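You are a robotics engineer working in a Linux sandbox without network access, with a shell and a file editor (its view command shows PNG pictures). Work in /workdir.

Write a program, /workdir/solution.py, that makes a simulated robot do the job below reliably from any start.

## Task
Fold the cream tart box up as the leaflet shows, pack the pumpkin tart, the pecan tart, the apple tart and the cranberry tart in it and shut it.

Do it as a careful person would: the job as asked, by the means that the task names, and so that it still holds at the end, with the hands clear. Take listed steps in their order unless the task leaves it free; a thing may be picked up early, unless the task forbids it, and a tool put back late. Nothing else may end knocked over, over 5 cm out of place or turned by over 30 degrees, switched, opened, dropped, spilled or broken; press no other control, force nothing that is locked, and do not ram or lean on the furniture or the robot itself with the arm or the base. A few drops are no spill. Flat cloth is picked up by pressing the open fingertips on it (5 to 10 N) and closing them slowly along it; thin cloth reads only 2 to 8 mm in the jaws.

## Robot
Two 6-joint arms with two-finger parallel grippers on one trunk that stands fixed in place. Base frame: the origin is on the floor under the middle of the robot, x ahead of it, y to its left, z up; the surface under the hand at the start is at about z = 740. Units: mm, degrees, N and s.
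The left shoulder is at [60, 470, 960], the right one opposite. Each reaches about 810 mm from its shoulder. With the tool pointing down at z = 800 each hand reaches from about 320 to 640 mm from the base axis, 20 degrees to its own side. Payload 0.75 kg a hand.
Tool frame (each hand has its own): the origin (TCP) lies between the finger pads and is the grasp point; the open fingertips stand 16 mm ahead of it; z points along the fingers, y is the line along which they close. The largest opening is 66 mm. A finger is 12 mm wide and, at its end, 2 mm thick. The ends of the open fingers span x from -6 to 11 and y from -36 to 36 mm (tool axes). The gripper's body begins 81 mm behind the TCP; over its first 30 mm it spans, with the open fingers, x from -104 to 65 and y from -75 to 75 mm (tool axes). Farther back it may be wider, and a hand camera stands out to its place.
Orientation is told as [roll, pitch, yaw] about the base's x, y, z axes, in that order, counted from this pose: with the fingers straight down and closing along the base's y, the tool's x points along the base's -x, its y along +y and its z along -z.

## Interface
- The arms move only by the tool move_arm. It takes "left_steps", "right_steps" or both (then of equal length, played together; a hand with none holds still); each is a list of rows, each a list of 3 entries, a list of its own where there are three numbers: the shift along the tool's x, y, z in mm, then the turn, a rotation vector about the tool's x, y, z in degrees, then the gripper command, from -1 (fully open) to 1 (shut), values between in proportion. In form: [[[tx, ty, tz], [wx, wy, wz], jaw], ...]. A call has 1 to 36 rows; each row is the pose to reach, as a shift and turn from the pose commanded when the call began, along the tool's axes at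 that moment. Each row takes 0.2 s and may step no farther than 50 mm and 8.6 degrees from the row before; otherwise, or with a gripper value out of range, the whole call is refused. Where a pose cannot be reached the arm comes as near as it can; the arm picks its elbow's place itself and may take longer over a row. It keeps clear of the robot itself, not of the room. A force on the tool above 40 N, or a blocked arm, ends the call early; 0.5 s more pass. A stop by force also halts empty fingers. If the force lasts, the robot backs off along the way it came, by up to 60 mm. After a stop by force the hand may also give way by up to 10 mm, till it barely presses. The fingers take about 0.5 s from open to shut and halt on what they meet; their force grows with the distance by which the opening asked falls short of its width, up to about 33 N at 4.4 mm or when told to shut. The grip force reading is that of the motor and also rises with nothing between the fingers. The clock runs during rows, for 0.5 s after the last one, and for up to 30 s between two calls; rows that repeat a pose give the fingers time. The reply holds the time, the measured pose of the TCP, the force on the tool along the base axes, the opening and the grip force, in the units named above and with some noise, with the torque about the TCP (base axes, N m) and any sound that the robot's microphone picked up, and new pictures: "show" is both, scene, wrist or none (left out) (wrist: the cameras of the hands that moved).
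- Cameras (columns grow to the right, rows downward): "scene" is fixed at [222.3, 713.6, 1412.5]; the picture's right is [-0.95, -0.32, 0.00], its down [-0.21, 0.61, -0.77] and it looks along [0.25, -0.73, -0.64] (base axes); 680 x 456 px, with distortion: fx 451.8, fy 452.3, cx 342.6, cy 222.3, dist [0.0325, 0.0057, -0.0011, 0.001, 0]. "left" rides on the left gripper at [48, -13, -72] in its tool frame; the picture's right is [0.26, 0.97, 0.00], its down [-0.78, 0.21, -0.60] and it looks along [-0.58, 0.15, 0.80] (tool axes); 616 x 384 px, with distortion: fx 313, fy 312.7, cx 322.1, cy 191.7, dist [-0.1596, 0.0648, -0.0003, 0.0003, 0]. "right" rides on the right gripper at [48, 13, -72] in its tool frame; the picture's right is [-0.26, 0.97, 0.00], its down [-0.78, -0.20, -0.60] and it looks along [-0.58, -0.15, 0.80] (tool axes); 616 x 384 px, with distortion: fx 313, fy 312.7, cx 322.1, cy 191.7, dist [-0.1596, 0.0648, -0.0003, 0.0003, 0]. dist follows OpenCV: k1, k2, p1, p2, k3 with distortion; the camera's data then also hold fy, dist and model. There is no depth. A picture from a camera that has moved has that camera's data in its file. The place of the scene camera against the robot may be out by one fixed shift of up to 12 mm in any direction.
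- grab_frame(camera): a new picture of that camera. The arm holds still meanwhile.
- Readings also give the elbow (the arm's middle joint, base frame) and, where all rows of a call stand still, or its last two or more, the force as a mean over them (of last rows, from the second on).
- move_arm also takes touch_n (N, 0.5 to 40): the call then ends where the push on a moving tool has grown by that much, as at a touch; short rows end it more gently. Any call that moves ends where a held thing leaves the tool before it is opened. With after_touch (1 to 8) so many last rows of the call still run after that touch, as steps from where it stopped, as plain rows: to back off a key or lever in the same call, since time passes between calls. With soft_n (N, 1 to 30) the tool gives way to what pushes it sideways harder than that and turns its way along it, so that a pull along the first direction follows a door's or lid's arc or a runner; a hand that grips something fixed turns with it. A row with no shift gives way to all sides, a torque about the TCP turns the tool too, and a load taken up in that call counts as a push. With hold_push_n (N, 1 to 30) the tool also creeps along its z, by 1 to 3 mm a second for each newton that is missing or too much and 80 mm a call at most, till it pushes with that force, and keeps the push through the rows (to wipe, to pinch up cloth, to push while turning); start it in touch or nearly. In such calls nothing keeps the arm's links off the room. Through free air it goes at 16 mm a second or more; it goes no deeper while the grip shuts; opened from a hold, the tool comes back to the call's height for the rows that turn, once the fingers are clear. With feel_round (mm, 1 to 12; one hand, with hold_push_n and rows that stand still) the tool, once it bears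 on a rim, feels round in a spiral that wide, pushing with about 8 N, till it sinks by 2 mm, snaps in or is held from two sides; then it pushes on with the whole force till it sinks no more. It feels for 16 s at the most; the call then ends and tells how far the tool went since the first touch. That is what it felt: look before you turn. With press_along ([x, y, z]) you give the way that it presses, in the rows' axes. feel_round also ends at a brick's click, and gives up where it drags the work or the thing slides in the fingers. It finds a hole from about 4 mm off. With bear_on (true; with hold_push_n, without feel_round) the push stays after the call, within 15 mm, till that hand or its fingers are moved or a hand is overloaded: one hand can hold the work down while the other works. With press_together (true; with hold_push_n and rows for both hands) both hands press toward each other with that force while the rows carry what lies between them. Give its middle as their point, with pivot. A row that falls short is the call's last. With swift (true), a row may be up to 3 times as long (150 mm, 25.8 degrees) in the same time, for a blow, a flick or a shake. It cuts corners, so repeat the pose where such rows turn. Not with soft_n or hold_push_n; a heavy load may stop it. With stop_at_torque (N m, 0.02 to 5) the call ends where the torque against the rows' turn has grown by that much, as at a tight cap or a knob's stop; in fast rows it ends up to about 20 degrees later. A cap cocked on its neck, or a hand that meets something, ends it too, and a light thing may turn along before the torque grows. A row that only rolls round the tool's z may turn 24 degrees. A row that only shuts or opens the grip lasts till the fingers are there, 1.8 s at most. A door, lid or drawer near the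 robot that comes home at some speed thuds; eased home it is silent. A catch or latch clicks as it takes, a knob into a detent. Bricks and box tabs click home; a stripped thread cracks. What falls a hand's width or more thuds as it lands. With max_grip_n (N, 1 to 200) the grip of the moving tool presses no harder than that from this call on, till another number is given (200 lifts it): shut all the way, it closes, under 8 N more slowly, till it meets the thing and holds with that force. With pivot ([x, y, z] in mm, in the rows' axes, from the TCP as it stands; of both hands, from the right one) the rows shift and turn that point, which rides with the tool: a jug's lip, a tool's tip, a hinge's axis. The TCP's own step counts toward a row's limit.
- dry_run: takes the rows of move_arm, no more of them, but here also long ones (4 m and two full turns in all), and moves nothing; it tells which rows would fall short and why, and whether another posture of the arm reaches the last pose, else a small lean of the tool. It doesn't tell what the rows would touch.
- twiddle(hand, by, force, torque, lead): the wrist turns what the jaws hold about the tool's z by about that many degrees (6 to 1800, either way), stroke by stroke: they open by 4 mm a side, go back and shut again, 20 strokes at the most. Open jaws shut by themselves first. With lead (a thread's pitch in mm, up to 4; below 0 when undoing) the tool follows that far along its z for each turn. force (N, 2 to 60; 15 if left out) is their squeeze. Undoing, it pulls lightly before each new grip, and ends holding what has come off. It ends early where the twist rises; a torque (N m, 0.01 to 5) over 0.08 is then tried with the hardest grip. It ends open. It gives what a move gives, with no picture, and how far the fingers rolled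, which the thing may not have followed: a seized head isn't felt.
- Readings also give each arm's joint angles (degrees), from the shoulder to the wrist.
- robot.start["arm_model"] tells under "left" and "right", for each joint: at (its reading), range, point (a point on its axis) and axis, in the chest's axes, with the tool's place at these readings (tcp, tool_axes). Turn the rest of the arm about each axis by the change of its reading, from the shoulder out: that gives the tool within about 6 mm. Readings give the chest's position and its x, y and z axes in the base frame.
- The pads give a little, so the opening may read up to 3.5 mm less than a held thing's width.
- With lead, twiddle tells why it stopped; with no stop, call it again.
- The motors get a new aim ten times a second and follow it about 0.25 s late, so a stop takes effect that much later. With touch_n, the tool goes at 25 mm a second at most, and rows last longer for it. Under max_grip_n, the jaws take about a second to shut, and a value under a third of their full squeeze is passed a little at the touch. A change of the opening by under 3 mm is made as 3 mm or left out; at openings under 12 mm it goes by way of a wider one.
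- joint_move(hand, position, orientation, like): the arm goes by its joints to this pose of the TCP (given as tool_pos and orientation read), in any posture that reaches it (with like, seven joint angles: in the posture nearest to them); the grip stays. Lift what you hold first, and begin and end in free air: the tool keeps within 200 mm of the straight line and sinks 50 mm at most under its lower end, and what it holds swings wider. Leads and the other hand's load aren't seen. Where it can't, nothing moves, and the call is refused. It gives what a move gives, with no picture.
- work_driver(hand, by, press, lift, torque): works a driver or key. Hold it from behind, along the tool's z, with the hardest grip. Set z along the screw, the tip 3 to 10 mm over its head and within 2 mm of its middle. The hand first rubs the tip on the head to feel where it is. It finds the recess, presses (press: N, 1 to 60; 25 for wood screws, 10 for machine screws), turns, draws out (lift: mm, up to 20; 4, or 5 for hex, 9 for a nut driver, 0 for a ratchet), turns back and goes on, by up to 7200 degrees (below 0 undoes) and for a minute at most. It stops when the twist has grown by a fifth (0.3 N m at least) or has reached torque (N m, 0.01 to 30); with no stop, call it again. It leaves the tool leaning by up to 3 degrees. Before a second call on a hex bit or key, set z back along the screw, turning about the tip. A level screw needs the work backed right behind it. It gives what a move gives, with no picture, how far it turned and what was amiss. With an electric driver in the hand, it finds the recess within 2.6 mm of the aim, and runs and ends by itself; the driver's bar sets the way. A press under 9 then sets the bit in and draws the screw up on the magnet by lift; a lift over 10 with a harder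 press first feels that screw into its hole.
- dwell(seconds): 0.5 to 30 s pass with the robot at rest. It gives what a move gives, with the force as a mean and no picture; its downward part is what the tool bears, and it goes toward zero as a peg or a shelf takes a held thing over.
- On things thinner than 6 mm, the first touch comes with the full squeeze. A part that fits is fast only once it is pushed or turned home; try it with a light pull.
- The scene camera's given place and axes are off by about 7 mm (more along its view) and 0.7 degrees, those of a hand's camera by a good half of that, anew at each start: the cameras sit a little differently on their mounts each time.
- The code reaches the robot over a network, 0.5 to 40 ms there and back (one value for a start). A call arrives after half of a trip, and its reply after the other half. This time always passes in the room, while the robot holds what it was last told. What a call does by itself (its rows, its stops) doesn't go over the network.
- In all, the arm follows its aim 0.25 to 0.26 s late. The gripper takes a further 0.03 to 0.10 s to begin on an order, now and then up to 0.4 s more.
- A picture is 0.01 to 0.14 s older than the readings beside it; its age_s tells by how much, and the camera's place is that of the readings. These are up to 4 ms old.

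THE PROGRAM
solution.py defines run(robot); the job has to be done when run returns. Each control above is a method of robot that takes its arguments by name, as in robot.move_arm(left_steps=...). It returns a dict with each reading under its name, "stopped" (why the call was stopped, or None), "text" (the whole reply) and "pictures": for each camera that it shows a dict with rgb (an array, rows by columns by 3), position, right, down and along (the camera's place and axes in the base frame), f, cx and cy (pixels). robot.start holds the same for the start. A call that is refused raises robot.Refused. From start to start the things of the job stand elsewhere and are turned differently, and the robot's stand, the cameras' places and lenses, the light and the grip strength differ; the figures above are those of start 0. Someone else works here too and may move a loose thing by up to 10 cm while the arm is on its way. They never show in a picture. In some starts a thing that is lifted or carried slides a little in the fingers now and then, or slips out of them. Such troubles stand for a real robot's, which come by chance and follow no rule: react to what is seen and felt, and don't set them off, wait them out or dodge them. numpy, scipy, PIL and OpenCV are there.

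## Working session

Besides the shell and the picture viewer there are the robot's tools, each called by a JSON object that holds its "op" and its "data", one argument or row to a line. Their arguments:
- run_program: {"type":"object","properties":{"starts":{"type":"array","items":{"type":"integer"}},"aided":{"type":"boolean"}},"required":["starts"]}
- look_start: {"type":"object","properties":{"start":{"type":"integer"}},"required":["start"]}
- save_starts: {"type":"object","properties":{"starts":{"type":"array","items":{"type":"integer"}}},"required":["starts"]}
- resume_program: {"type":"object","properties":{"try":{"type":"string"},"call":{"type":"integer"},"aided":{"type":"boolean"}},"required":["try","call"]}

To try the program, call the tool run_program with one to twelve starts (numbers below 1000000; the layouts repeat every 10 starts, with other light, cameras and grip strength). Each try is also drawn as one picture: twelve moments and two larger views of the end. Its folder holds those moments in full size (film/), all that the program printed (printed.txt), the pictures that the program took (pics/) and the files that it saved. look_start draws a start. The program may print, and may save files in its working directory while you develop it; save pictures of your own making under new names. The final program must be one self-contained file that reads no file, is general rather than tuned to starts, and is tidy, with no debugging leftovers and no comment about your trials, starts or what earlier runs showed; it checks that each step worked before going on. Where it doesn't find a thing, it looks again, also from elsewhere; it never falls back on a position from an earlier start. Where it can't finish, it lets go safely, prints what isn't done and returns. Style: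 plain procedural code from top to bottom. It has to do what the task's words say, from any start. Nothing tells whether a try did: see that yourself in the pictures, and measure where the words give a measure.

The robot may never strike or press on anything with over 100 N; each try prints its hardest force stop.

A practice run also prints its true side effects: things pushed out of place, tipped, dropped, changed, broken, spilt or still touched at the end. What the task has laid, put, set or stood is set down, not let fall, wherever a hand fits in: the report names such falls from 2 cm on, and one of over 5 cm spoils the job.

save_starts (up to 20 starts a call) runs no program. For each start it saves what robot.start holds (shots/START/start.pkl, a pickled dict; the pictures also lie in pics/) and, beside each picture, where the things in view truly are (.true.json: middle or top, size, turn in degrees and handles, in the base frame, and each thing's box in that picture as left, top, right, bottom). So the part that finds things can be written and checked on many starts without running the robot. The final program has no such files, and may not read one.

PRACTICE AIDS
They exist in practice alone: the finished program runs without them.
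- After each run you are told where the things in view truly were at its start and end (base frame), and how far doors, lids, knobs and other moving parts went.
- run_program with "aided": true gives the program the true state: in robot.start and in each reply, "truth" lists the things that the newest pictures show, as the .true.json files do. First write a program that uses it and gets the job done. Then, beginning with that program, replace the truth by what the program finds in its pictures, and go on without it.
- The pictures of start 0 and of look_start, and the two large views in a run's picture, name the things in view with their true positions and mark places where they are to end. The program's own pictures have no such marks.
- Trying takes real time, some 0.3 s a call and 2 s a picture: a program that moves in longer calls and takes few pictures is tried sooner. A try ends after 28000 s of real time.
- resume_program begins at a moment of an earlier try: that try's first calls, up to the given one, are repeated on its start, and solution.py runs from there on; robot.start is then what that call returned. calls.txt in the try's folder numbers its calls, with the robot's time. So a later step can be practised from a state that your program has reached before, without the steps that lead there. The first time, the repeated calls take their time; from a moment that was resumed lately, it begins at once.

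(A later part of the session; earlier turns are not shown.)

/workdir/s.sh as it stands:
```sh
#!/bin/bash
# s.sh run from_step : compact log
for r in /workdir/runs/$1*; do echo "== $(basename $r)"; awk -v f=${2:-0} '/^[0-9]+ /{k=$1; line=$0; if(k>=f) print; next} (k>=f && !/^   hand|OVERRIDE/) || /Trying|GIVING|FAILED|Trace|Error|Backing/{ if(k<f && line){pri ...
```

View /workdir/v/a.png

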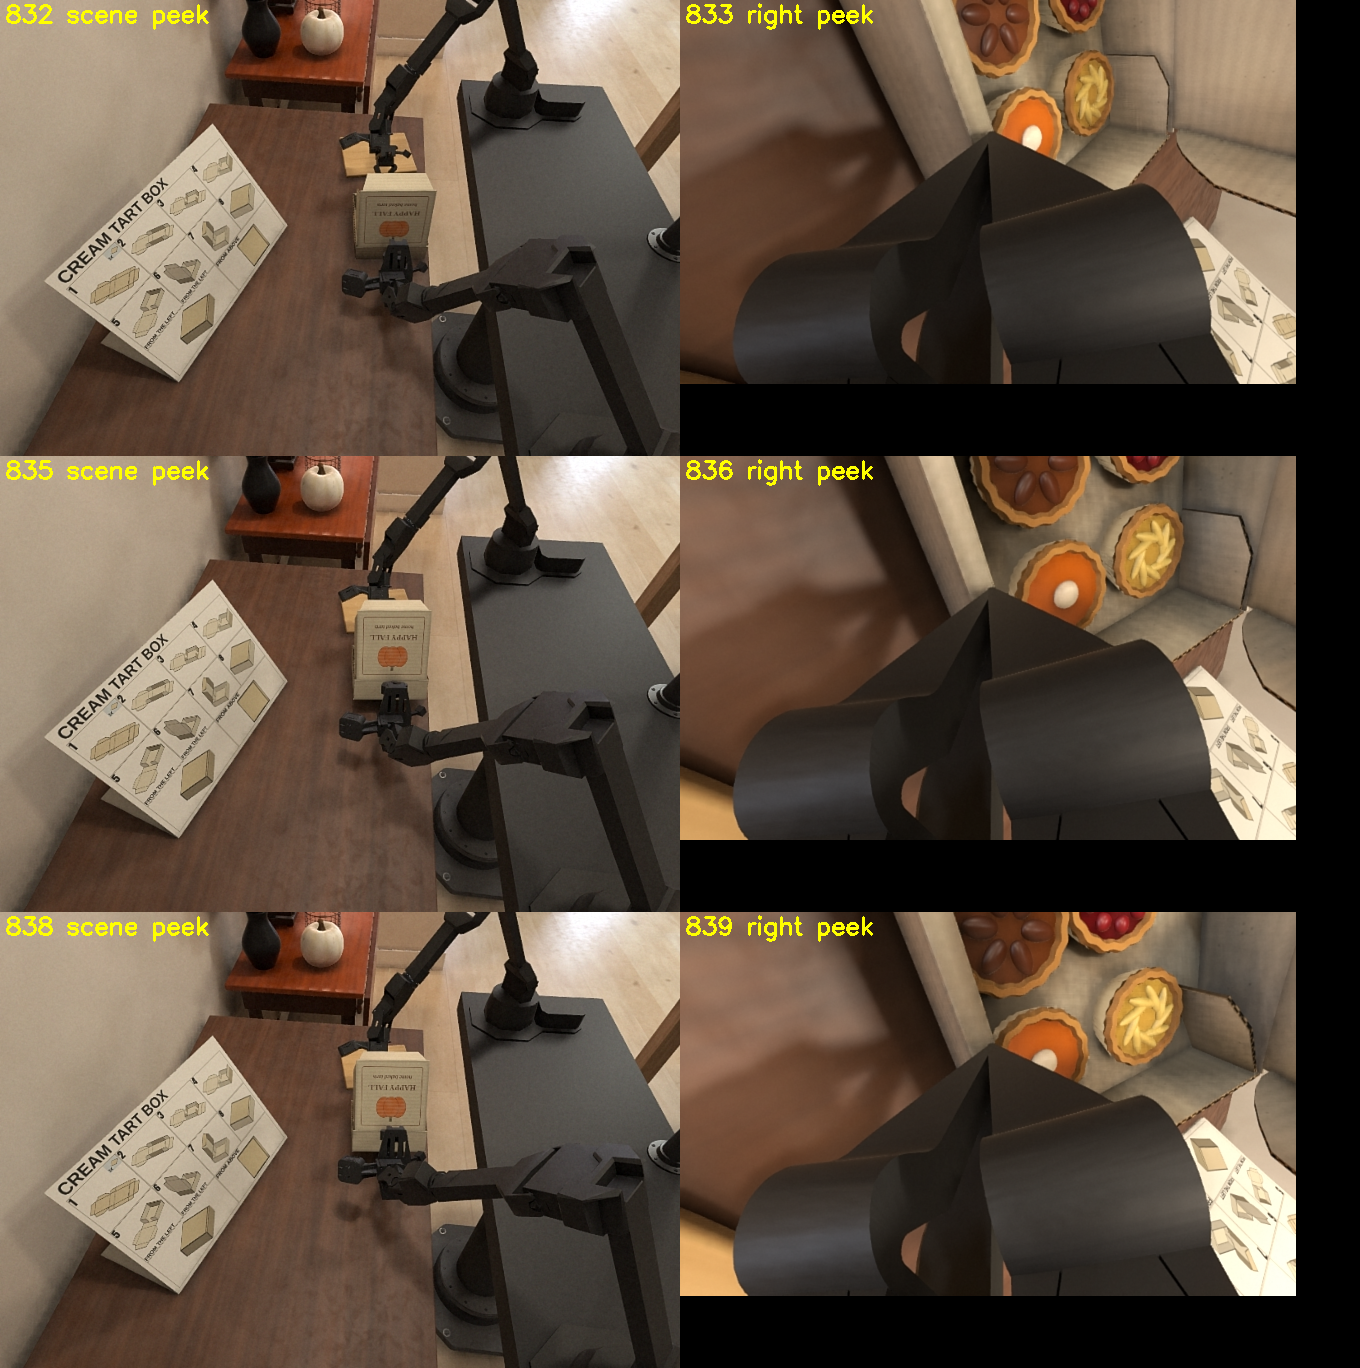

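```bash
cd /workdir && for s in 30 32 34 37; do ./s.sh 088_start$s 13 170 | awk '/^16 /{exit} {print}' ; done; sed -n '/^def plan_wing/,$p' src/f_steps.py
```

```text
== 088_start30
13 fold the left lid wing n 535 t 905
      hold [ 0.6 -0.5  0.8] WT 81 IW 98 L 9 LF -36 LLW 158 n 551
   look 3 [441.5 -13.3   4. ] err [-0.5  0.5 -0. ] LF 1/2 LLW 87/85 n 571
14 fold the right lid wing n 571 t 962
      hold [ 0.7 -1.6 -0.5] WT 81 IW 98 LF -19 RLW 156 n 585
   look 2 [440.8 -13.3   2.5] err [-1.1  0.5 -0.5] LF -9/-3! RLW 83/83 n 600
      hold [ 1.2 -0.2 -0.3] WT 81 IW 98 L 5 LF -17 RLW 155 n 615
   look 4 [443.3 -13.1   3.4] err [ 1.4 -0.3  0.3] LF -6/-3 RLW 93/92 n 637
15 fold the lid flap n 637 t 1069
   carry [443.3 -13.1   3.4] [380. -50.  -6.] n 637
   look 2 [379.2 -48.2  -5.8] err [ 0.2 -0.3  0.2]  n 656
      hold [-2.4 -1.7  0.5] LF 136 n 670
   look 2 [378.5 -49.2  -5.3] err [ 0.5  0.7 -0.4] BW 24/22 LF 66/67 n 683
== 088_start32
12 fold the back wall n 501 t 861
Trying to fold the back wall: the left arm was stopped: stopped in row 6 (left hand): the force on the tool passed its limit at 40 N (the readings are from after the stop
13 fold the left lid wing n 557 t 951
      hold [ 0.4 -2.5  0.8] L 10 LF -39 LLW 158 n 573
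   look 4 [380.8 -69.3   3.1] err [1.  0.4 0.4] LF 2/3 LLW 86/86 n 597
14 fold the right lid wing n 597 t 1016
   carry [380.8 -69.3   3.1] [380. -75.   6.] n 597
   look 2 [381.4 -74.2   6.3] err [-0.4  1.4 -0.4]  n 616
      hold [ 1.  -2.3 -0.5] L 8 LF -40 RLW 158 n 632
   look 2 [382.2 -74.2   6.2] err [-0.7  1.4 -0.4] LF -20/-15! RLW 86/84 n 647
15 fold the lid flap n 647 t 1099
   carry [382.2 -74.2   6.2] [380. -50.  -6.] n 647
   look 4 [380.6 -48.8  -6.1] err [-1.3  0.9 -0.8] LF -21/-15! n 675
      hold [-1.5 -2.3  0.5] LF 137 n 690
   look 2 [381.8 -49.1  -5.4] err [ 0.9  0.5 -0.1] BW 26/24 LF 62/62 n 705
== 088_start34
13 fold the left lid wing n 539 t 908
      hold [-2.4  0.1 -0.7] LF -39 LLW 157 n 555
   look 2 [379.9 -66.8   2.7] err [ 2.6 -1.1  0.2] BW 39/38 LF -1/2 LLW 86/86 RLW -2/0 n 568
14 fold the right lid wing n 568 t 955
   carry [379.9 -66.8   2.7] [380. -75.   6.] n 568
   look 2 [381.9 -72.3   7. ] err [ 2.6 -0.5  0.5]  n 591
      hold [-1.4 -1.  -1.3] LF -39 RLW 158 n 605
   look 2 [390.  -77.1  10.7] err [ 2.7 -0.3  0.2] BW 36/35 RLW 87/86 n 619
15 fold the lid flap n 619 t 1038
   carry [390.  -77.1  10.7] [380. -50.   6.] n 619
   look 2 [382.5 -48.1   6. ] err [ 2.  -0.3  0.5]  n 640
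      hold [-3.4 -0.9  0.3] LF 137 n 654
   look 2 [381.1 -49.5   6.5] err [1.6 0.2 0. ] BW 23/23 LF 68/69 n 669
== 088_start37
13 fold the left lid wing n 547 t 895
      hold [ 0.9 -1.1  0.4] WT 81 IW 98 LF -35 LLW 158 n 563
   look 2 [439.2 -13.3   4.3] err [1.3 0.1 0.2] LF 2/3 LLW 86/86 n 576
14 fold the right lid wing n 576 t 943
      hold [ 0.9 -1.1 -0.2] WT 81 IW 98 LF -19 RLW 155 n 592
   look 2 [439.5 -13.3   4.1] err [1.7 0.1 0. ] LF -6/-3 RLW 86/83 n 606
15 fold the lid flap n 606 t 992
   carry [439.5 -13.3   4.1] [380. -25. -18.] n 606
   look 2 [379.2 -26.8 -17.5] err [-0.7  0.7 -0.6]  n 623
      hold [-0.3 -3.   0.8] LF 136 n 639
   look 2 [380.  -26.5 -17.4] err [ 1.1  2.  -0.5] BW 25/24 LF 63/65 n 654
def plan_wing(angles, name, top):
    s, choices = PANELS[name].outward[0], []
    stages = [{name: angle} for angle in np.linspace(angles[name], top, 9)]
    for stage in stages[4:]:
        stage['lid flap'] = -60     # the hand brushes the flap aside
    for (k, slant), flip in itertools.product(enumerate((34, 40, 28, 20)), FLIPS):
        way = clamp_way(angles, name, stages, (s * 110.7, 254), turn(Z, -s * slant) @ -Y, flip, 30, (name, 'lid', 'lid flap'))
        choices.append(option(3 * k, way))
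    return task(choices, LID_HOLDS)


def plan_flap(angles, name, top):
    start, choices = np.array([angles[hinge] for hinge in LID]), []
    for slant, flip, wall in itertools.product((0, 15, -15, 30, -30, 45, -45), FLIPS, (40, 25, 10)):
        stages = [dict(zip(LID, bends)) for bends in np.linspace(start, (wall, 10, top), 9)]
        way = clamp_way(angles, name, stages, (0, 306), turn(Z, slant) @ -Y, flip, 50, (name,))
        choices.append(option(abs(slant) / 5 + (40 - wall) / 5, way))
    return task(choices, LID_HOLDS)


def clamp_fold(chosen):
    hand, way = chosen.hand, chosen.way
    get_ready(chosen)
    go(hand, way[:2], step=14)
    grip(hand, 0, rest=1)
    if opening(hand) < 0.8:
        grip(hand, way[0][2])
        go(hand, way[:1], step=14)
        raise Trouble('the fingers missed the card')
    go(hand, way[2:-1], step=12, rest=1)
    wait(3)
    go(hand, way[-3:4:-1], step=14)
    grip(hand, 25)
    go(hand, way[-1:])
```

```bash
cd /workdir && cat src/e_plan.py
```

```text
# ---------------------------------------------------------------- laying out a step in the box's frame

ENOUGH = 18.0               # room to spare beyond this counts no more
HOVER = 90.0                # height of the fingertips before and after a step


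def shape(angles, changes=()):
    """The box with some hinges changed: where its panels are, and the blocks that they fill."""
    angles = {**angles, **dict(changes)}
    key = tuple(round(float(angles[name]), 1) for name in HINGES)
    if key not in job.cache:
        job.cache[key] = SimpleNamespace(angles=angles, places=folded(angles), blocks=dict(zip(PANELS, panel_blocks(angles))))
    return job.cache[key]


def hinge_frame(box, name):
    """A hinge's middle, the way out across it, its axis and the normal of the panel that bears it."""
    panel = PANELS[name]
    R, t = box.places[panel.parent]
    return t + R @ panel.hinge, R @ panel.outward, R @ panel.axis, R[:, 2]


def astride(hinge, out, along, flip):
    """Axes of a hand that closes across a hinge and leans outward and along it; finger flip is the outer one."""
    _, outward, axis, normal = hinge
    return turn(axis, -out) @ turn(outward, along) @ tool_axes(-normal, flip * outward)


def standing(R, width, side, point):
    """The TCP's place when this fingertip stands on the point."""
    tips = finger_points(width, side)
    lowest = (tips[tips[:, 2] == 16] @ R[2]).min()
    return np.r_[(point - R @ fingertip(width, side))[:2], point[2] - lowest]


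def touching(box, name, flat, R, width, side):
    """The TCP's place when this finger lies against a panel's outside, its tip over a point of the flat blank."""
    (Q, t), outline = box.places[name], PANELS[name].outline[:, :2]
    local = (finger_points(width, side) - fingertip(width, side)) @ R.T @ Q + [*flat, 0]
    over = ((local[:, :2] >= outline.min(0) - 0.5) & (local[:, :2] <= outline.max(0) + 0.5)).all(1)
    return t + Q @ [*flat, -CARD - local[over, 2].max(initial=0)] - R @ fingertip(width, side)


def spot(p, R, width, box, touches=(), force=NO_FORCE):
    """A waypoint, with the box as it is then and the panels that the fingers may touch."""
    return p, R, width, force, box, touches


def raised(point, height=HOVER):
    p, R, width, _, box, touches = point
    return spot(p + Z * max(0, height - (p + 16 * R[:, 2])[2]), R, width, box, touches)


def slack(way):
    """The same waypoints without a push."""
    return [(p, R, width, NO_FORCE) for p, R, width, *_ in way]


def option(cost, way, **more):
    return SimpleNamespace(cost=cost, way=way, clear=None, **more)


def clearance(choice, things=()):
    """Room between the hand and the table and those parts of the box that it is not to touch."""
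    if choice.clear is None:
        choice.clear = ENOUGH
        for p, R, width, _, box, touches in choice.way:
            body, fingers = HAND_POINTS @ R.T + p, finger_points(width)[::2] @ R.T + p
            apart = [b for name, b in box.blocks.items() if name not in touches and name != 'floor']
            choice.clear = min(choice.clear, body[:, 2].min(), distance(body, [*box.blocks.values(), *things]).min(),
                               3 * distance(fingers, [*apart, *things]).min())
            if choice.clear < 0:
                break
    return choice.clear


def placed(way, pose=None):
    Q, t = frame(job.pose if pose is None else pose)
    return [(t + Q @ p, Q @ R, width, Q @ force) for p, R, width, force, *_ in way]


def go(hand, way, **options):
    move(hand, placed(way), **options)


def reach_room(hand, choices, poses, room, stride=1):
    """For each place of the box and each choice: the room to the arm's limits and to the things around."""
    keys = sorted({*range(0, len(choices[0].way), stride), 1, len(choices[0].way) - 2, len(choices[0].way) - 1})
    P, R, width = (np.array([[c.way[k][i] for k in keys] for c in choices]) for i in range(3))
    tips = P[:, :, None] + np.stack([16 * R[..., 2] + s * width[..., None] / 2 * R[..., 1] for s in (-1, 1)], 2)
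    balls = np.concatenate([P[:, :, None] + HAND_BALLS[[0, 4, 7, 9, 10], :3] @ np.swapaxes(R, -1, -2), tips], 2)
    radii = np.r_[HAND_BALLS[[0, 4, 7, 9, 10], 3], 5, 5]
    rooms, postures = np.zeros((2, len(poses), len(choices)))
    for i, (Q, t) in enumerate(zip(*frame(poses))):
        q, free = inverse(hand, t + P @ Q.T, Q @ R)
        free = np.where(np.abs(np.diff(q, axis=2)).max((2, 3), initial=0) > 110, -99, free.min(2)) - [[0], [1]]
        free, postures[i] = np.minimum(free.max(0), ENOUGH), np.minimum(free, ENOUGH - np.array([[0], [1]])).argmax(0)
        points = t + balls[free > 0] @ Q.T
        near = (distance(points, room) - radii).min((1, 2)) - 5
        borne = np.where(points[:, :, -2:, 2] < TABLE + 7, table_depth(points[:, :, -2:]), 99).min((1, 2))
        free[free > 0] = np.minimum(free[free > 0], np.minimum(near, borne))
        rooms[i] = free
    return rooms, postures.astype(int)


def swept(way):
    balls = [hand_balls(p, R, width) for p, R, width, *_ in way]
    return [np.concatenate(part) for part in zip(*balls)]


def hold_choices(spots, boxes):
    """Ways to press the shut fingers on the floor while the box goes through these shapes."""
    choices = []
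    blocks = [b for box in boxes for name, b in box.blocks.items() if name != 'floor' and b[1][2] > 4]
    for (k, (x, y)), lean, roll in itertools.product(enumerate(spots), (12, 26, 40), (0, 90, 180, 270)):
        for heading in range(0, 360, 30):
            R = turn(Z, heading) @ turn(Y, lean) @ turn(Z, roll) @ DOWN
            down = spot(standing(R, 0, 0, np.array([x, y, 2 * CARD])), R, 0, boxes[0])
            choices.append(option(1.5 * k + lean / 15, [raised(down), down]))
    middles, radii = (np.array(part) for part in zip(*[hand_balls(*c.way[1][:3]) for c in choices]))
    for choice, gap in zip(choices, (distance(middles, blocks) - radii).min(1)):
        choice.clear = min(2 * gap, ENOUGH)
    return [c for c in choices if c.clear > 0]


HOLDING = ((slice(None), slice(-1, None)), (slice(0, 1), slice(None)), (slice(-1, None), slice(None)))


def task(work, helps=(), hands=HANDS, things=(), together=HOLDING):
    """The choices for the working hand and for the one that helps, with the gaps between them.

    helps are choices or spots on the floor to hold; together pairs the parts of two ways that run at once.
    """
    work = [c for c in work if clearance(c, things) > 0]
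    if not work:
        raise Trouble('the fingers have no room')
    boxes, gaps = list({id(point[4]): point[4] for point in work[0].way}.values()), 1e3
    if helps:
        helps = [c for c in (helps if hasattr(helps[0], 'way') else hold_choices(helps, boxes[::2] + boxes[-1:])) if clearance(c) > 0]
        if not helps:
            raise Trouble('the helping hand has no room')
        for mine, theirs in together:
            middles, radii = zip(*[swept(c.way[theirs]) for c in helps])
            gaps = np.minimum(gaps, [ball_gap((np.array(middles), radii[0]), swept(c.way[mine])) for c in work])
    return SimpleNamespace(work=work, helps=helps, gaps=gaps, boxes=boxes, hands=hands)


def standing_room(boxes, poses, room):
    """Room between the box and the things around it, and how far it is from hanging over the table's edge."""
    Q, t = frame(poses)
    points = np.vstack([t0 + np.linspace(panel.outline, np.roll(panel.outline, -1, 0), 4, endpoint=False).reshape(-1, 3) @ R.T
                        for box in boxes for (R, t0), panel in zip(box.places.values(), PANELS.values())])
    _, kept = np.unique(np.round(points / 14), axis=0, return_index=True)
    return np.minimum(distance(t[:, None] + points[kept] @ np.swapaxes(Q, 1, 2), room).min(1), table_depth(t) - 65)


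def rate(plan, poses, stride=1):
    """For each place of the box the score of each hand's choices: room to spare, less their cost."""
    scores = {}
    for hand in plan.hands:
        room, posture = reach_room(hand, plan.work, poses, job.room, stride)
        room = np.minimum(room, [c.clear for c in plan.work])
        score = np.where(room > 0, room - [c.cost for c in plan.work], -99)[..., None]
        help_posture = None
        if plan.helps:
            live = (room > 0).any(1)
            helped, help_posture = np.zeros((2, len(poses), len(plan.helps)), int)
            if live.any():
                helped[live], help_posture[live] = reach_room(OTHER[hand], plan.helps, poses[live], job.room, stride)
            helped = np.minimum(helped, [c.clear for c in plan.helps]).astype(np.float32)
            pair = np.minimum(helped[:, None], (plan.gaps - 2).astype(np.float32))
            extra = np.where(pair > 0, (pair - ENOUGH) / 2 - np.float32([c.cost for c in plan.helps]), -99)
            score = score + (extra if stride == 1 else extra.max(2, keepdims=True))
        scores[hand] = (score, posture, help_posture)
    return scores


def joints_along(hand, way, posture):
    return inverse(hand, *(np.array(part) for part in list(zip(*placed(way)))[:2]))[0][posture]


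def choose(plan):
    """The hand, its way and the helping hand's way that suit the box's present place best; ways that failed count less."""
    ranked = []
    for hand, (score, posture, help_posture) in rate(plan, job.pose[None]).items():
        for R in (R for by, R in job.tried if by == hand):
            score = score - [[4 * np.allclose(c.way[1][1], R, atol=0.05)] for c in plan.work]
        for k in np.argsort(-score[0], axis=None)[:60]:
            i, j = np.unravel_index(k, score[0].shape)
            if score[0, i, j] > -40:
                ranked.append((score[0, i, j], hand, i, j, posture[0, i], plan.helps and help_posture[0, j]))
    for _, hand, i, j, posture, help_posture in sorted(ranked, key=lambda r: -r[0]):
        work, other = plan.work[i], OTHER[hand]
        chosen = SimpleNamespace(**vars(work), hand=hand, posture=posture, help=None, help_posture=help_posture)
        if not plan.helps:
            return chosen
        chosen.help = plan.helps[j].way
        mine = arm_balls(hand, joints_along(hand, work.way, posture), 0)
        theirs = arm_balls(other, joints_along(other, chosen.help, help_posture)[-1], 0)
        if min(ball_gap((mine[0][:, -5:], mine[1][-5:]), theirs).min(), ball_gap(mine, (theirs[0][-5:], theirs[1][-5:])).min()) > 10:
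            return chosen
    raise Trouble('no hand reaches')


def hover(hand, way, posture):
    travel(hand, joints_along(hand, way[:1], posture)[0])


def get_ready(chosen):
    """Bring the working hand over its start and have the other one hold the box down."""
    hand, other = chosen.hand, OTHER[chosen.hand]
    if chosen.help is None:
        park(other)
    hover(hand, chosen.way, chosen.posture)
    views = []
    if chosen.help:
        job.holder = hand
        hover(other, chosen.help, chosen.help_posture)
        job.holder = other
        views = glance(other)
        p, R, *_ = chosen.help[-1]
        go(other, [chosen.help[0], (p + 15 * Z, R, 0, NO_FORCE)], step=30)
        go(other, [(p + 2 * Z, R, 0, NO_FORCE), (p, R, 0, -25 * Z)], step=8, rest=1, newtons=7)
    glance(hand, views)
    grip(hand, chosen.way[0][2])


def lift_off(hand, height=HOVER, back=0.0):
    """Ease the push, draw the fingers back and raise them, leaning toward the shoulder if the arm is too short."""
    a = arm[hand]
    if a.force.any():
        move(hand, [(None, None, None, NO_FORCE)], newtons=13)
    p = a.p - back * a.R[:, 2]
    up = max(0, TABLE + height - (p + 16 * a.R[:, 2])[2] + abs(a.R[2, 1]) * a.width / 4)
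    tops = [p + up * (Z + k * unit((SHOULDER[hand] - p) * [1, 1, 0])) for k in (0, 0.2, 0.4, 0.7, 1)]
    top = next((top for top in tops if nearest_joints(hand, top, a.R, a.q)[1] > 0), tops[0])
    move(hand, [(p,), (top,)], step=30)


def let_go():
    if job.holder:
        lift_off(job.holder)
    job.holder = None
```

```bash
cd /workdir && for s in 36 38; do ./s.sh 088_start$s 8 200 ; done; sed -n '/^def plan_raise/,/^def plan_lift/p' src/f_steps.py
```

```text
== 088_start36
8 lift the inner wall n 385 t 634
   carry [359.   74.2 -17.9] [360. 150.   6.] n 385
   look 2 [360.5 146.5   6.1] err [-0.5 -0.5  0.2]  n 403
   look 2 [358.8 160.9   5.9] err [-0.3 -0.  -0. ] WT 9/0 IW 11/22 RFE 83/82 n 430
9 fold the front wall n 430 t 711
      hold [ 0.7  0.3 -0.1] FW 7 WT 99 IW 37 RFE 88 n 446
   look 2 [358.6 161.6   6.1] err [-0.4 -0.3  0.2] FW 33/31 WT 59/56 IW 19/24 RS 78/79 RFE 88/88 n 459
10 roll the inner wall in and lock it n 459 t 770
   carry [358.6 161.6   6.1] [400.  75.  18.] n 459
   look 2 [399.5  75.   17.8] err [-0.4  0.1 -0.1]  n 479
      rolled [1.  1.3 0.2] FW 84 WT 5 IW 124 LS 90 RS 90 n 499
      clicks 0 n 530
   look 2 [398.3  72.6  16.1] err [ 0.4 -0.2  0.2] FW 52/49 WT 34/35 IW 70/72 LS 89/90 LFE 90/87 RS 88/89 n 541
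      rolled [-0.2  0.5 -0.3] FW 89 WT 60 IW 107 n 560
      clicks 0 n 589
   look 2 [396.2  71.9  15.3] err [-0.7  0.  -0.6] WT 45/35 IW 61/72 n 602
      rolled [ 0.1 -0.5  0.3] FW 89 WT 60 IW 107 n 619
      clicks 0 n 648
   look 2 [394.5  69.8  14.6] err [-0.4 -0.  -0.3] FW 66/49! WT 52/35! IW 42/72! LFE 83/87! n 661
      rolled [1.8 0.5 0.2] FW 59 WT 39 IW 82 LFE 117 RFE 124 n 678
      clicks 0 n 707
   look 2 [394.6  70.8  14.7] err [-1.3 -0.1 -0.2] FW 44/43 WT 40/35 IW 66/72 LFE 88/88 n 720
GIVING UP too many tries
calls 725 robot s 1171.0 real s 2518 cpu 169 13:10:54
== 088_start38
8 lift the inner wall n 414 t 654
   carry [360.5  74.9  -6.2] [340. 175.  18.] n 414
   look 2 [340.7 173.8  18.2] err [-0.4  0.9 -0.3]  n 433
      hold [-4.7  8.1  0.1] IW 48 n 450
   look 2 [336.4 187.3  18.5] err [0.3 0.4 0. ] WT 9/-0 IW 11/23 RFE 82/81 n 461
9 fold the front wall n 461 t 734
      hold [-1.4  0.6  0.8] WT 77 IW 43 LS 85 LFE 78 RFE 86 n 476
   look 3 [336.3 187.7  18.6] err [ 0.2 -0.2 -0.8] FW 28/27 WT 44/42 IW 23/26 LS 84/85 LFE 91/78! RFE 86/86 n 493
10 roll the inner wall in and lock it n 493 t 794
   carry [336.3 187.7  18.6] [340. 100.  -6.] n 493
   look 2 [341.1 101.6  -6.8] err [-0.6 -0.4 -0.3] LFE 88/78! n 510
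      rolled [0.5 0.9 0.4] FW 83 WT 3 IW 124 LS 90 RS 90 n 530
      clicks 0 n 559
   look 4 [341.5  97.3  -7.1] err [-0.3 -0.7 -0.5] FW 62/50! WT 59/26! IW 26/74! LS 89/90 LFE 92/88 RS 88/90 n 580
      rolled [1.4 1.4 0.3] FW 90 WT 48 IW 117 n 599
      clicks 0 n 628
   look 2 [340.3  96.3  -7.9] err [-0.5 -0.7 -0.3] FW 51/50 WT 35/27 IW 66/75 LFE 88/88 n 641
      rolled [-0.2 -0.7  0.4] FW 89 WT 39 IW 120 RBE 84 n 659
      clicks 0 n 688
   look 2 [336.3  95.   -8.1] err [-1.5  0.1 -0.5] WT 39/26! IW 63/76! LBE 85/85 RBE 86/83 n 701
      rolled [0.5 0.1 0.8] FW 90 WT 50 IW 120 n 719
      clicks 0 n 748
   look 3 [334.1  90.5  -8.2] err [-0.7 -0.5 -0.7] WT 30/26 IW 70/76 LBE 82/84 RBE 83/83 n 765
GIVING UP too many tries
calls 770 robot s 1225.9 real s 2630 cpu 173 13:11:19
def plan_raise(angles, *_):
    """A finger slides under the inner wall and raises the whole front.

    It lets go, pushes again close above the wall top and draws that narrow strip over, so that it takes its crease.
    """
    hinge, (Q, t), choices = hinge_frame(shape(angles), 'front wall'), shape(angles).places['inner wall'], []
    edge = t + Q @ [0, -187.2, -CARD]
    # hinge angles, the fingertip's distance from the inner wall's hinge (at first from where its edge touches), push inward and down, opening
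    stages = [(None, 25, 0, 0, 30), (None, 0, 0, 0, 30), ((7, 10, 14), 35, 1, -1, 30), ((22, 14, 16), 33, 2, -1, 30),
              ((42, 16, 16), 32, 3, -1, 36), ((62, 16, 16), 32, 3, 0, 44), ((80, 16, 16), 32, 3, 0, 52),
              ((50, 16, 16), 32, 0, 0, 60), ((18, 20, 24), 32, 0, 0, 60), ((18, 20, 24), 13, 0, 0, 60),
              ((43, 15, 18), 13, 1, -1, 60), ((65, 18, 18), 13, 3, 0, 60), ((82, 22, 20), 13, 5, 1, 60), ((91, 30, 22), 13, 8, 4, 60),
              ((92, 50, 22), 13, 8, 9, 60), ((92, 72, 22), 13, 6, 13, 60), ((75, 74, 22), 13, 1, 13, 60), ((58, 80, 22), 13, -1, 13, 60),
              ((42, 90, 22), 13, -1, 13, 60), ((27, 100, 22), 13, 0, 12, 60), ((12, 114, 22), 13, 0, 10, 60),
              ((28, 88, 18), 13, 0, 0, 60), ((34, 45, 18), 13, 0, 0, 60)]
    for out, along, flip in itertools.product((30, 22), LEANS[:5], FLIPS):
        R, way = astride(hinge, out, along, flip), []
        for bends, reach, inward, down, width in stages:
            now, flat = shape(angles, zip(FRONT, bends or ())), (0, -138.7 - reach)
            under = np.array([0, min(edge[1] + edge[2] / 2, -174) - reach, 0.5])
            p = touching(now, 'inner wall', flat, R, width, flip) if bends else standing(R, width, flip, under)
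            way.append(spot(p, R, width, now, FRONT + FRONT_EARS, inward * Y - down * Z))
        choices.append(option(abs(along) / 6 + (30 - out) / 2, [raised(way[0])] + way + [raised(way[-1], 130)]))
    return task(choices, FRONT_HOLDS)


def raise_front(chosen):
    hand, way = chosen.hand, chosen.way
    get_ready(chosen)
    go(hand, [raised(way[1], 16)], step=30)
    go(hand, way[1:3], step=6, rest=1)
    go(hand, way[3:-3], step=7, rest=2)
    wait(4)
    go(hand, way[-3:-1], step=8, newtons=8)
    lift_off(hand, 130)


def plan_roll(angles, *_):
    """The outer finger stands the front wall up and backs it; the inner one rolls the inner wall over the ears and down."""
    hinge, choices = hinge_frame(shape(angles), 'front wall'), []
    middle, outward = hinge[:2]
    start, sprung = angles['front wall'], angles['wall top'] + angles['inner wall']
    # the bend above the wall, lean, push inward and down
    stages = [(75, 30, 3, 1), (88, 26, 2, 4), (101, 22, 1, 5), (116, 20, 0, 5), (131, 15, -1, 5), (147, 8, -1, 4), (163, 2, -1, 3)]
    for scale, along, flip in itertools.product((1, 0.8), LEANS, FLIPS):
        way = []
        for wall, out, inward in zip(np.linspace(start, 89, 4), (14, 20, 27, 33), (0, 2.5, 4, 4.5)):
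            R, now = astride(hinge, out * scale, along, flip), shape(angles, {'front wall': wall})
            way.append(spot(touching(now, 'front wall', (0, -122), R, OPEN, flip), R, OPEN, now, FRONT + FRONT_EARS, -inward * outward))
        way.insert(0, spot(way[0][0] + 12 * outward, *way[0][1:3], *way[0][4:]))
        for bent, out, inward, down in (stage for stage in stages if stage[0] > min(sprung - 5, 150)):
            top, flat = min(bent - 18, 95), (0, -174)
            R, now = astride(hinge, out * scale, along, flip), shape(angles, zip(FRONT, (88, top, bent - top)))
            Q, t = now.places['inner wall']
            width = np.clip(((middle - t - Q @ [*flat, -CARD]) @ outward + 3.5) / abs(R[:, 1] @ outward), 12, OPEN)
            way.append(spot(touching(now, 'inner wall', flat, R, width, -flip), R, width, now, FRONT + FRONT_EARS, -inward * outward - down * Z))
        p = way[-1][0]
        rocked = [spot(p + (R - Q) @ fingertip(width, flip), Q, width, now, FRONT + FRONT_EARS) for Q in turn(hinge[2], [-15, 8]) @ R]
        choices.append(option(abs(along) / 6 + (1 - scale) * 30, [raised(way[0], 130)] + way + rocked + [raised(way[-1])]))
    return task(choices, FRONT_HOLDS)


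def lock_front(hand):
    """With the doubled wall in the jaws, rock it about the outer fingertip until the tabs click into the floor."""
    grip(hand, 0, rest=2, max_grip_n=200)
    _, outward, axis, _ = (frame(job.pose)[0] @ v for v in hinge_frame(shape(job.angles), 'front wall'))
    p, R = measured(hand)
    side = np.sign(R[:, 1] @ outward)
    pivot = p + R @ fingertip(opening(hand), side)
    arm[hand].p, arm[hand].R, arm[hand].force = p, R, NO_FORCE
    # each change of the squeeze has the fingers close up anew
    strokes = [(33, 5), (30, 10), (33, 14), (30, 7), (33, 0), (30, -8), (20, 0), (19, 7), (20, 0), (14, 7), (13, 0), (10, 7), (9, 0)]
    for newtons, out in 2 * strokes:
        Q = turn(axis, -out) @ R
        move(hand, [(pivot - Q @ fingertip(opening(hand), side), Q)], degrees=2, rest=1, max_grip_n=newtons)
        if job.clicks >= TABS:
            break
    move(hand, [(pivot - R @ fingertip(opening(hand), side), R)], degrees=2, max_grip_n=200)
    grip(hand, 35, rest=2)


def roll_front(chosen):
    hand, way = chosen.hand, chosen.way
    get_ready(chosen)
    go(hand, way[1:2], step=15)
    go(hand, way[2:6], step=6, degrees=3)
    for point in way[6:-3]:
        go(hand, [point], step=6, degrees=3)
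    lock_front(hand)
    lift_off(hand, back=40)


LID_HOLDS = ((0, 10), (0, -20), (-25, -20), (25, -20))


def plan_lift(angles, *_):
```

```bash
cd /workdir && for s in 30 31 32 33 34 35 37 39; do ./s.sh 088_start$s 8 170 | awk '/^11 /{exit} {print}' | grep -v "carry\|drag" | grep -v "\]  n [0-9]*$"; done; grep -h -A8 "^9 \|^10 " runs/088_start3[5680]/out.txt | grep "hand"
```

```text
== 088_start30
8 lift the inner wall n 348 t 584
   look 2 [382.8 136.2 -17.9] err [ 0.1  0.  -0. ] WT 9/0 IW 8/21! n 376
9 fold the front wall n 376 t 633
      hold [ 0.8  1.1 -0.5] FW 7 WT 95 IW 36 LFE 81 n 393
   look 2 [383.1 135.2 -17.9] err [ 0.3 -2.   0.1] FW 35/32 WT 71/54! IW 1/23! LS 83/83 LFE 88/81! n 408
10 roll the inner wall in and lock it n 408 t 695
   look 4 [440.2   0.8   6.6] err [ 1.3 -0.4 -0.5] WT 71/54! IW 1/23! LFE 85/81! n 434
      rolled [-1.   1.5  0.5] FW 88 WT 76 IW 85 LS 88 LFE 90 RS 88 RFE 89 n 453
      clicks 2 n 467
   look 2 [441.2   3.1   6. ] err [ 1.3  1.9 -0. ] FW 89/90 WT 79/80 IW 112/99! LS 89/89 LFE 90/90 RS 89/89 RFE 84/90! n 480
== 088_start31
8 lift the inner wall n 364 t 582
   look 2 [379.   32.5 -17. ] err [ 1.5  0.3 -0.2] WT 7/0 IW 4/8 LS 89/90 n 411
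9 fold the front wall n 411 t 668
      hold [1.1 0.3 0.1] FW 9 WT 111 IW 17 RS 88 n 427
   look 2 [379.1  31.7 -16.9] err [ 0.6 -0.5 -0.1] FW 31/32 WT 67/63 IW 13/11 RS 87/88 n 442
10 roll the inner wall in and lock it n 442 t 727
      rolled [0.4 0.  0.1] FW 89 WT 93 IW 68 RFE 90 n 462
      clicks 2 n 471
   look 4 [380.5  31.8 -17.4] err [0.9 0.6 0.5] FW 90/90 WT 100/80! IW 78/99! RFE 84/90! n 492
== 088_start32
8 lift the inner wall n 351 t 592
      hold [ 1.3  6.7 -0.2] IW 50 n 368
   look 2 [383.5 135.6 -18. ] err [ 0.5  1.2 -0.7] WT 9/0 IW 12/24 LFE 85/84 n 380
9 fold the front wall n 380 t 640
      hold [ 1.  -1.2  0.3] FW 7 WT 103 IW 37 LS 84 n 395
   look 3 [382.7 136.  -18. ] err [ 0.6  0.6 -0.6] FW 34/32 WT 67/59 LS 83/84 n 412
10 roll the inner wall in and lock it n 412 t 701
      rolled [ 1.1 -1.1  0.5] FW 89 WT 86 IW 78 LS 89 RS 89 n 452
      clicks 2 n 461
   look 2 [381.2 -51.1   5.6] err [-0.7  1.5 -0. ] FW 90/90 WT 103/79! IW 76/100! LS 92/89 LFE 91/90 RS 89/89 RFE 81/90! n 474
== 088_start33
8 lift the inner wall n 325 t 536
   look 2 [362.4 133.1 -18.2] err [ 0.   0.1 -0. ] WT 9/0 IW 9/21! LBE 88/89 RFE 84/83 RBE 90/90 n 354
9 fold the front wall n 354 t 585
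      hold [ 0.3 -0.1  0.9] FW 6 WT 94 IW 37 LFE 81 RFE 88 n 369
   look 4 [362.6 133.2 -18.2] err [ 0.2  0.1 -1. ] FW 33/30 WT 51/53 IW 21/23 LFE 82/81 RFE 88/88 n 391
10 roll the inner wall in and lock it n 391 t 653
      rolled [1.5 0.9 1.2] FW 89 WT 57 IW 102 LS 87 LFE 90 RS 87 n 434
      clicks 0 n 463
   look 3 [358.3 -27.    6.2] err [-0.2 -0.  -0.6] FW 52/51 IW 62/67 LS 88/88 LFE 87/87 RS 88/88 n 479
      rolled [0.1 1.  0.7] FW 89 WT 74 IW 95 n 496
      clicks 2 n 518
   look 2 [358.3 -27.2   6.1] err [-0.2 -0.2 -0.7] FW 90/90 WT 88/79 IW 90/100 LFE 80/90! RFE 92/90 n 529
== 088_start34
8 lift the inner wall n 340 t 563
      hold [ 0.6  8.6 -1.5] WT 5 IW 49 n 377
   look 2 [400.9 160.9  -6.2] err [-0.4 -1.2  0.3] WT 10/-0 IW 14/24 LFE 88/87 RFE 82/82 n 389
9 fold the front wall n 389 t 645
      hold [ 1.6  1.3 -0.3] FW 4 WT 94 IW 39 LS 88 LFE 81 RS 88 n 404
   look 2 [401.1 161.4  -5.9] err [-0.1 -0.6  0.6] FW 32/30 WT 54/53 IW 23/26 LS 88/88 LFE 83/82 RS 87/88 n 416
10 roll the inner wall in and lock it n 416 t 698
      rolled [-1.1  1.6 -0.7] FW 89 WT 87 IW 74 LFE 90 RFE 90 n 456
      clicks 2 n 468
   look 2 [379.5 -47.8   6.1] err [ 2.  -0.   0.5] FW 90/90 WT 100/80! IW 79/99! LFE 85/90! RFE 81/90! n 479
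== 088_start35
8 lift the inner wall n 393 t 630
   look 2 [338.4 159.2   6. ] err [-0.1 -0.7 -0.6] WT 6/2 LS 82/83 RFE 81/78 n 439
9 fold the front wall n 439 t 710
      hold [-0.1  0.9  0.5] WT 108 IW 16 LS 89 LFE 84 RS 89 n 455
   look 3 [339.2 159.9   5.9] err [-0.4  1.  -0.7] FW 26/24 WT 60/62 IW 11/10 LS 88/89 LFE 84/84 RS 88/88 RFE 84/84 n 473
10 roll the inner wall in and lock it n 473 t 776
      rolled [-0.2  0.2  0.9] FW 89 WT 94 IW 66 LFE 90 RFE 90 n 511
      clicks 2 n 523
   look 2 [315.3 100.3  -6. ] err [-0.8  0.6 -0.6] FW 90/90 WT 98/80! IW 80/98! LFE 81/90! RFE 83/90! n 536
== 088_start37
8 lift the inner wall n 357 t 578
   look 2 [381.8 159.5  -6. ] err [ 1.2  0.  -0.1] WT 9/0 IW 12/22 RFE 81/80 n 402
9 fold the front wall n 402 t 653
      hold [-0.5 -0.6 -0.1] FW 7 WT 101 IW 36 RFE 86 n 417
   look 2 [381.7 160.   -5.8] err [1.2 0.6 0.1] FW 33/32 WT 67/57 LFE 88/87 RFE 86/86 n 429
10 roll the inner wall in and lock it n 429 t 705
   look 2 [439.9  -0.9   6.5] err [ 0.   0.5 -0.6] IW 11/23! n 449
      rolled [ 0.8 -0.5  0.7] FW 88 WT 80 IW 82 LS 88 RS 88 n 471
      clicks 2 n 480
   look 2 [439.5  -0.4   6.7] err [ 0.7  1.  -0.4] FW 91/90 WT 98/80! IW 80/100! LS 89/89 LFE 81/90! RS 89/89 RFE 81/90! n 492
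== 088_start39
8 lift the inner wall n 335 t 555
      hold [ 1.   6.5 -0.5] WT 7 IW 51 n 355
   look 3 [383.3 138.1 -16.4] err [ 0.1 -0.1  0.1] WT 9/1 IW 6/19! LFE 86/85 n 370
9 fold the front wall n 370 t 612
      hold [-0.5 -0.7  0. ] FW 6 WT 96 IW 41 RS 90 n 386
   look 3 [383.6 137.6 -16.4] err [ 1.4 -0.6  0.1] FW 33/32 WT 72/54! IW 3/27! LFE 90/89 RS 87/88 n 402
10 roll the inner wall in and lock it n 402 t 673
   look 2 [442.6  -1.1   6.7] err [ 0.1 -0.7  0.2] WT 72/53! IW 3/27! n 422
      rolled [0.8 2.5 1. ] FW 89 WT 44 IW 106 LS 85 RFE 90 n 442
      clicks 0 n 471
   look 2 [443.5  -0.8   7.8] err [ 0.  -0.5 -0.7] FW 51/50 WT 54/49 IW 63/68 LS 88/88 LFE 92/88! RFE 89/86 n 483
      rolled [0.6 1.2 0.6] FW 89 WT 69 IW 98 n 500
      clicks 2 n 509
   look 2 [444.4   0.2   7.9] err [ 0.9  0.5 -0.6] FW 90/90 WT 90/78! IW 88/101! LFE 80/90! RFE 80/90! n 520
   hand right cost 2.0 clear 18 posture 1 n 376
   hand right cost 0.0 clear 18 posture 0 n 434
   hand left cost 0.0 clear 18 posture 0 n 480
   hand right cost 0.0 clear 18 posture 1 n 439
   hand right cost 0.0 clear 15 posture 0 n 491
   hand left cost 0.0 clear 18 posture 0 n 536
   hand right cost 0.0 clear 18 posture 1 n 430
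   hand right cost 8.0 clear 17 posture 0 n 479
   hand right cost 2.0 clear 18 posture 0 n 541
   hand right cost 2.0 clear 18 posture 0 n 461
   hand right cost 0.0 clear 15 posture 0 n 510
   hand right cost 0.0 clear 18 posture 0 n 580
```

```bash
cd /workdir && cat t31.py; python t31.py 088_start36 484 503; echo; python t31.py 088_start38 515 533; echo;  python t31.py 088_start34 441 459; echo; python t31.py 088_start39 427 444
```

```text
from off import *
import sys
# t31.py run a b : fingertips in the true box frame at the end of each call
np.set_printoptions(precision=0,suppress=True,linewidth=200)
fresh(); L=dev.load(glob.glob(f'runs/{sys.argv[1]}*')[0]); dev.restore(vars(M),[d for d in L if d['tag']=='surveyed'][0]); a,b=int(sys.argv[2]),int(sys.argv[3])
for d in L:
    if 'job' in d: dev.restore(vars(M),d)
    if 'left_tool_pos' in d['r']: job.reply=d['r']
    kw=d.get('kw',{}); h=kw.get('hand') or ('left' if 'left_steps' in kw else 'right' if 'right_steps' in kw else None)
    if a<=d['n']<=b and h:
        Q,t=frame(job.pose); P,R=measured(h); w=opening(h)
        print(d['n'],h[0],len(kw.get(h+'_steps',[])),*sorted([((P+R@fingertip(w,s)-t)@Q) for s in (1,-1)],key=lambda v:v[1]),'F',job.reply[h+'_force']@Q,'w %.1f'%w,'z',np.round(R[:,2]@Q*100),job.reply['stopped'] or '')
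485 l 4 [ 1. 37. 19.] [ 1. 37. 19.] F [-2.  1.  1.] w 0.0 z [  0. -64. -77.] 
486 l 7 [ 1. 39.  2.] [ 1. 39.  2.] F [-1.  0. 18.] w 0.0 z [  1. -64. -77.] 
489 r 1 [   1. -134.  123.] [  1. -69. 136.] F [-2. -1.  0.] w 66.1 z [ 21.  19. -96.] 
490 r 8 [  -1. -134.   12.] [ -1. -70.  25.] F [1. 0. 1.] w 66.1 z [ 21.  19. -96.] 
491 r 11 [ -4. -83.  38.] [ -5. -24.  67.] F [ 6.  1. -3.] w 66.1 z [ 20.  43. -88.] 
492 r 2 [ -4. -95.  36.] [ -4. -45.  57.] F [ 7.  2. -4.] w 53.4 z [ 19.  38. -90.] 
493 r 2 [ -4. -94.  37.] [ -4. -45.  54.] F [-10.  -8.   3.] w 52.2 z [ 19.  33. -92.] 
494 r 2 [ -3. -93.  36.] [ -3. -44.  51.] F [-13. -11.  11.] w 51.0 z [ 20.  28. -94.] 
495 r 2 [ -2. -90.  31.] [ -3. -44.  44.] F [-9. -7. 11.] w 48.1 z [ 20.  26. -94.] 
496 r 2 [ -2. -88.  28.] [ -3. -44.  37.] F [-8. -5. 11.] w 44.7 z [ 21.  20. -96.] 
497 r 2 [ -2. -86.  28.] [ -2. -45.  32.] F [-9. -3. 10.] w 42.0 z [ 21.  11. -97.] 
498 r 2 [ -2. -85.  27.] [ -2. -45.  29.] F [-4. -2.  8.] w 40.0 z [ 22.   4. -97.] 
500 r 3 [ -2. -85.  26.] [ -2. -46.  28.] F [-1.  1.  6.] w 39.4 z [ 22.   4. -97.] 
501 r 4 [ -2. -84.  25.] [ -2. -46.  30.] F [6. 4. 0.] w 38.3 z [ 22.  12. -97.] 
502 r 4 [  1. -82.  25.] [  1. -73.  26.] F [-2.  0.  3.] w 9.0 z [ 22.  12. -97.] stopped in row 1 (right hand): the held thing left the tool; the commanded pose is now the measured one
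503 l 1 [ 1. 40.  2.] [ 1. 40.  2.] F [-0. -2. 19.] w 0.0 z [  1. -63. -77.] 

516 l 4 [-3. 36. 18.] [-3. 36. 18.] F [-2.  1.  2.] w 0.0 z [ -0. -64. -77.] 
517 l 7 [-3. 36.  4.] [-3. 36.  4.] F [-0.  1. 17.] w 0.0 z [ -0. -64. -77.] 
520 r 1 [   1. -134.  122.] [  1. -70. 138.] F [-2. -2.  0.] w 65.8 z [ -0.  24. -97.] 
521 r 8 [   1. -136.    8.] [  1. -72.  24.] F [ 0. -0.  0.] w 65.8 z [ -0.  24. -97.] 
522 r 11 [ -2. -84.  42.] [ -2. -28.  78.] F [ 3.  2. -2.] w 66.0 z [ -0.  54. -84.] 
523 r 2 [ -2. -92.  41.] [ -2. -45.  68.] F [-1. -6.  0.] w 54.1 z [ -1.  49. -87.] 
524 r 2 [ -1. -87.  42.] [ -2. -40.  65.] F [ -6. -15.  15.] w 52.2 z [ -1.  43. -90.] 
525 r 2 [ -1. -88.  38.] [ -2. -42.  56.] F [ -6. -14.  15.] w 49.5 z [ -0.  37. -93.] 
526 r 2 [ -1. -86.  34.] [ -2. -41.  51.] F [ -5. -15.  19.] w 47.9 z [ -0.  35. -94.] 
527 r 2 [ -1. -85.  31.] [ -2. -41.  43.] F [-4. -5. 15.] w 45.5 z [  0.  27. -96.] 
528 r 3 [ -1. -85.  30.] [ -2. -42.  37.] F [-0.  3. 10.] w 42.7 z [  1.  16. -99.] 
529 r 2 [ -1. -84.  30.] [ -2. -43.  33.] F [1. 6. 7.] w 40.5 z [   1.    7. -100.] 
531 r 3 [ -2. -84.  29.] [ -2. -44.  32.] F [1. 7. 7.] w 40.1 z [   1.    7. -100.] 
532 r 4 [  1. -77.  29.] [  1. -67.  30.] F [1. 0. 0.] w 10.0 z [  1.  14. -99.] 
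533 r 4 [ -4. -82.  28.] [ -4. -71.  31.] F [ 4. 13. -0.] w 11.6 z [  2.  25. -97.] 

442 l 4 [ 0. 35. 18.] [ 0. 35. 18.] F [-2.  4.  2.] w 0.0 z [  0. -64. -77.] 
443 l 7 [-1. 36.  3.] [-1. 36.  3.] F [ 3. -5. 16.] w 0.0 z [  0. -65. -76.] 
446 r 1 [   1. -132.  122.] [  1. -68. 138.] F [-2. -1.  0.] w 65.8 z [  0.  24. -97.] 
447 r 8 [   1. -134.   14.] [  0. -70.  30.] F [ 0. -0.  2.] w 65.8 z [ -0.  25. -97.] 
448 r 11 [ -1. -84.  41.] [ -1. -28.  76.] F [ 5. -1. -2.] w 66.1 z [  0.  54. -84.] 
449 r 2 [  0. -85.  44.] [  0. -45.  67.] F [ 4.  0. -2.] w 46.2 z [  0.  50. -86.] 
450 r 2 [ -1. -85.  39.] [ -1. -43.  59.] F [-3. -4.  3.] w 46.2 z [  0.  44. -90.] 
451 r 2 [ -1. -86.  32.] [ -1. -43.  49.] F [-3. -2.  4.] w 46.2 z [ -0.  37. -93.] 
452 r 2 [ -2. -84.  24.] [ -2. -43.  39.] F [-2. -2.  4.] w 43.8 z [ -0.  34. -94.] 
453 r 2 [ -1. -84.  21.] [ -0. -47.  31.] F [-3. -1.  4.] w 38.1 z [ -0.  26. -96.] 
454 r 3 [ -1. -83.  21.] [ -1. -53.  25.] F [-3. -1.  5.] w 29.7 z [  0.  14. -99.] 
455 r 2 [ -1. -82.  21.] [ -1. -60.  21.] F [-1. -0.  3.] w 21.3 z [   0.    4. -100.] 
457 r 3 [ -2. -81.  20.] [ -2. -63.  21.] F [-4. -2.  4.] w 17.5 z [   0.    4. -100.] 
458 r 4 [ -2. -80.  21.] [ -2. -68.  22.] F [2. 1. 0.] w 12.2 z [  0.  12. -99.] 
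459 r 4 [ -2. -80.  21.] [ -2. -69.  23.] F [ 5.  3. -2.] w 11.9 z [  0.  21. -98.] 

428 l 4 [ 0. 35. 19.] [ 0. 35. 19.] F [-2.  2.  1.] w 0.0 z [ -0. -64. -77.] 
429 l 7 [-2. 36.  3.] [-2. 36.  3.] F [ 1. -1. 19.] w 0.0 z [ -0. -64. -77.] 
432 r 1 [   1. -132.  122.] [  1. -68. 138.] F [-2. -2. -0.] w 65.9 z [ -0.  24. -97.] 
433 r 8 [  -0. -133.   17.] [ -1. -69.  32.] F [1. 1. 1.] w 65.9 z [ -0.  24. -97.] 
434 r 11 [ -2. -84.  41.] [ -2. -28.  76.] F [ 4. -1. -4.] w 65.9 z [ -0.  54. -84.] 
435 r 2 [ -2. -87.  45.] [ -1. -46.  68.] F [-1. -2. -2.] w 46.9 z [ -1.  50. -87.] 
436 r 2 [ -1. -84.  39.] [ -1. -42.  59.] F [-4. -4.  2.] w 46.7 z [ -0.  44. -90.] 
437 r 2 [ -1. -84.  35.] [ -1. -40.  53.] F [-4. -3.  5.] w 46.9 z [ -0.  38. -93.] 
438 r 2 [ -1. -83.  29.] [ -1. -41.  45.] F [-4. -3.  8.] w 44.2 z [  0.  35. -94.] 
439 r 2 [ -0. -82.  27.] [  0. -47.  36.] F [-4. -2.  8.] w 36.0 z [  1.  27. -96.] 
440 r 3 [  0. -81.  27.] [  0. -51.  31.] F [-5. -2.  8.] w 31.0 z [  1.  15. -99.] 
441 r 2 [  0. -81.  27.] [  0. -57.  28.] F [-5. -2. 10.] w 23.7 z [   1.    5. -100.] 
443 r 3 [  2. -79.  25.] [  2. -71.  25.] F [-7. -5. 12.] w 8.5 z [   1.    3. -100.] 
444 r 4 [  2. -79.  25.] [  2. -70.  26.] F [ 7.  6. -7.] w 9.0 z [  1.  12. -99.] 
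```

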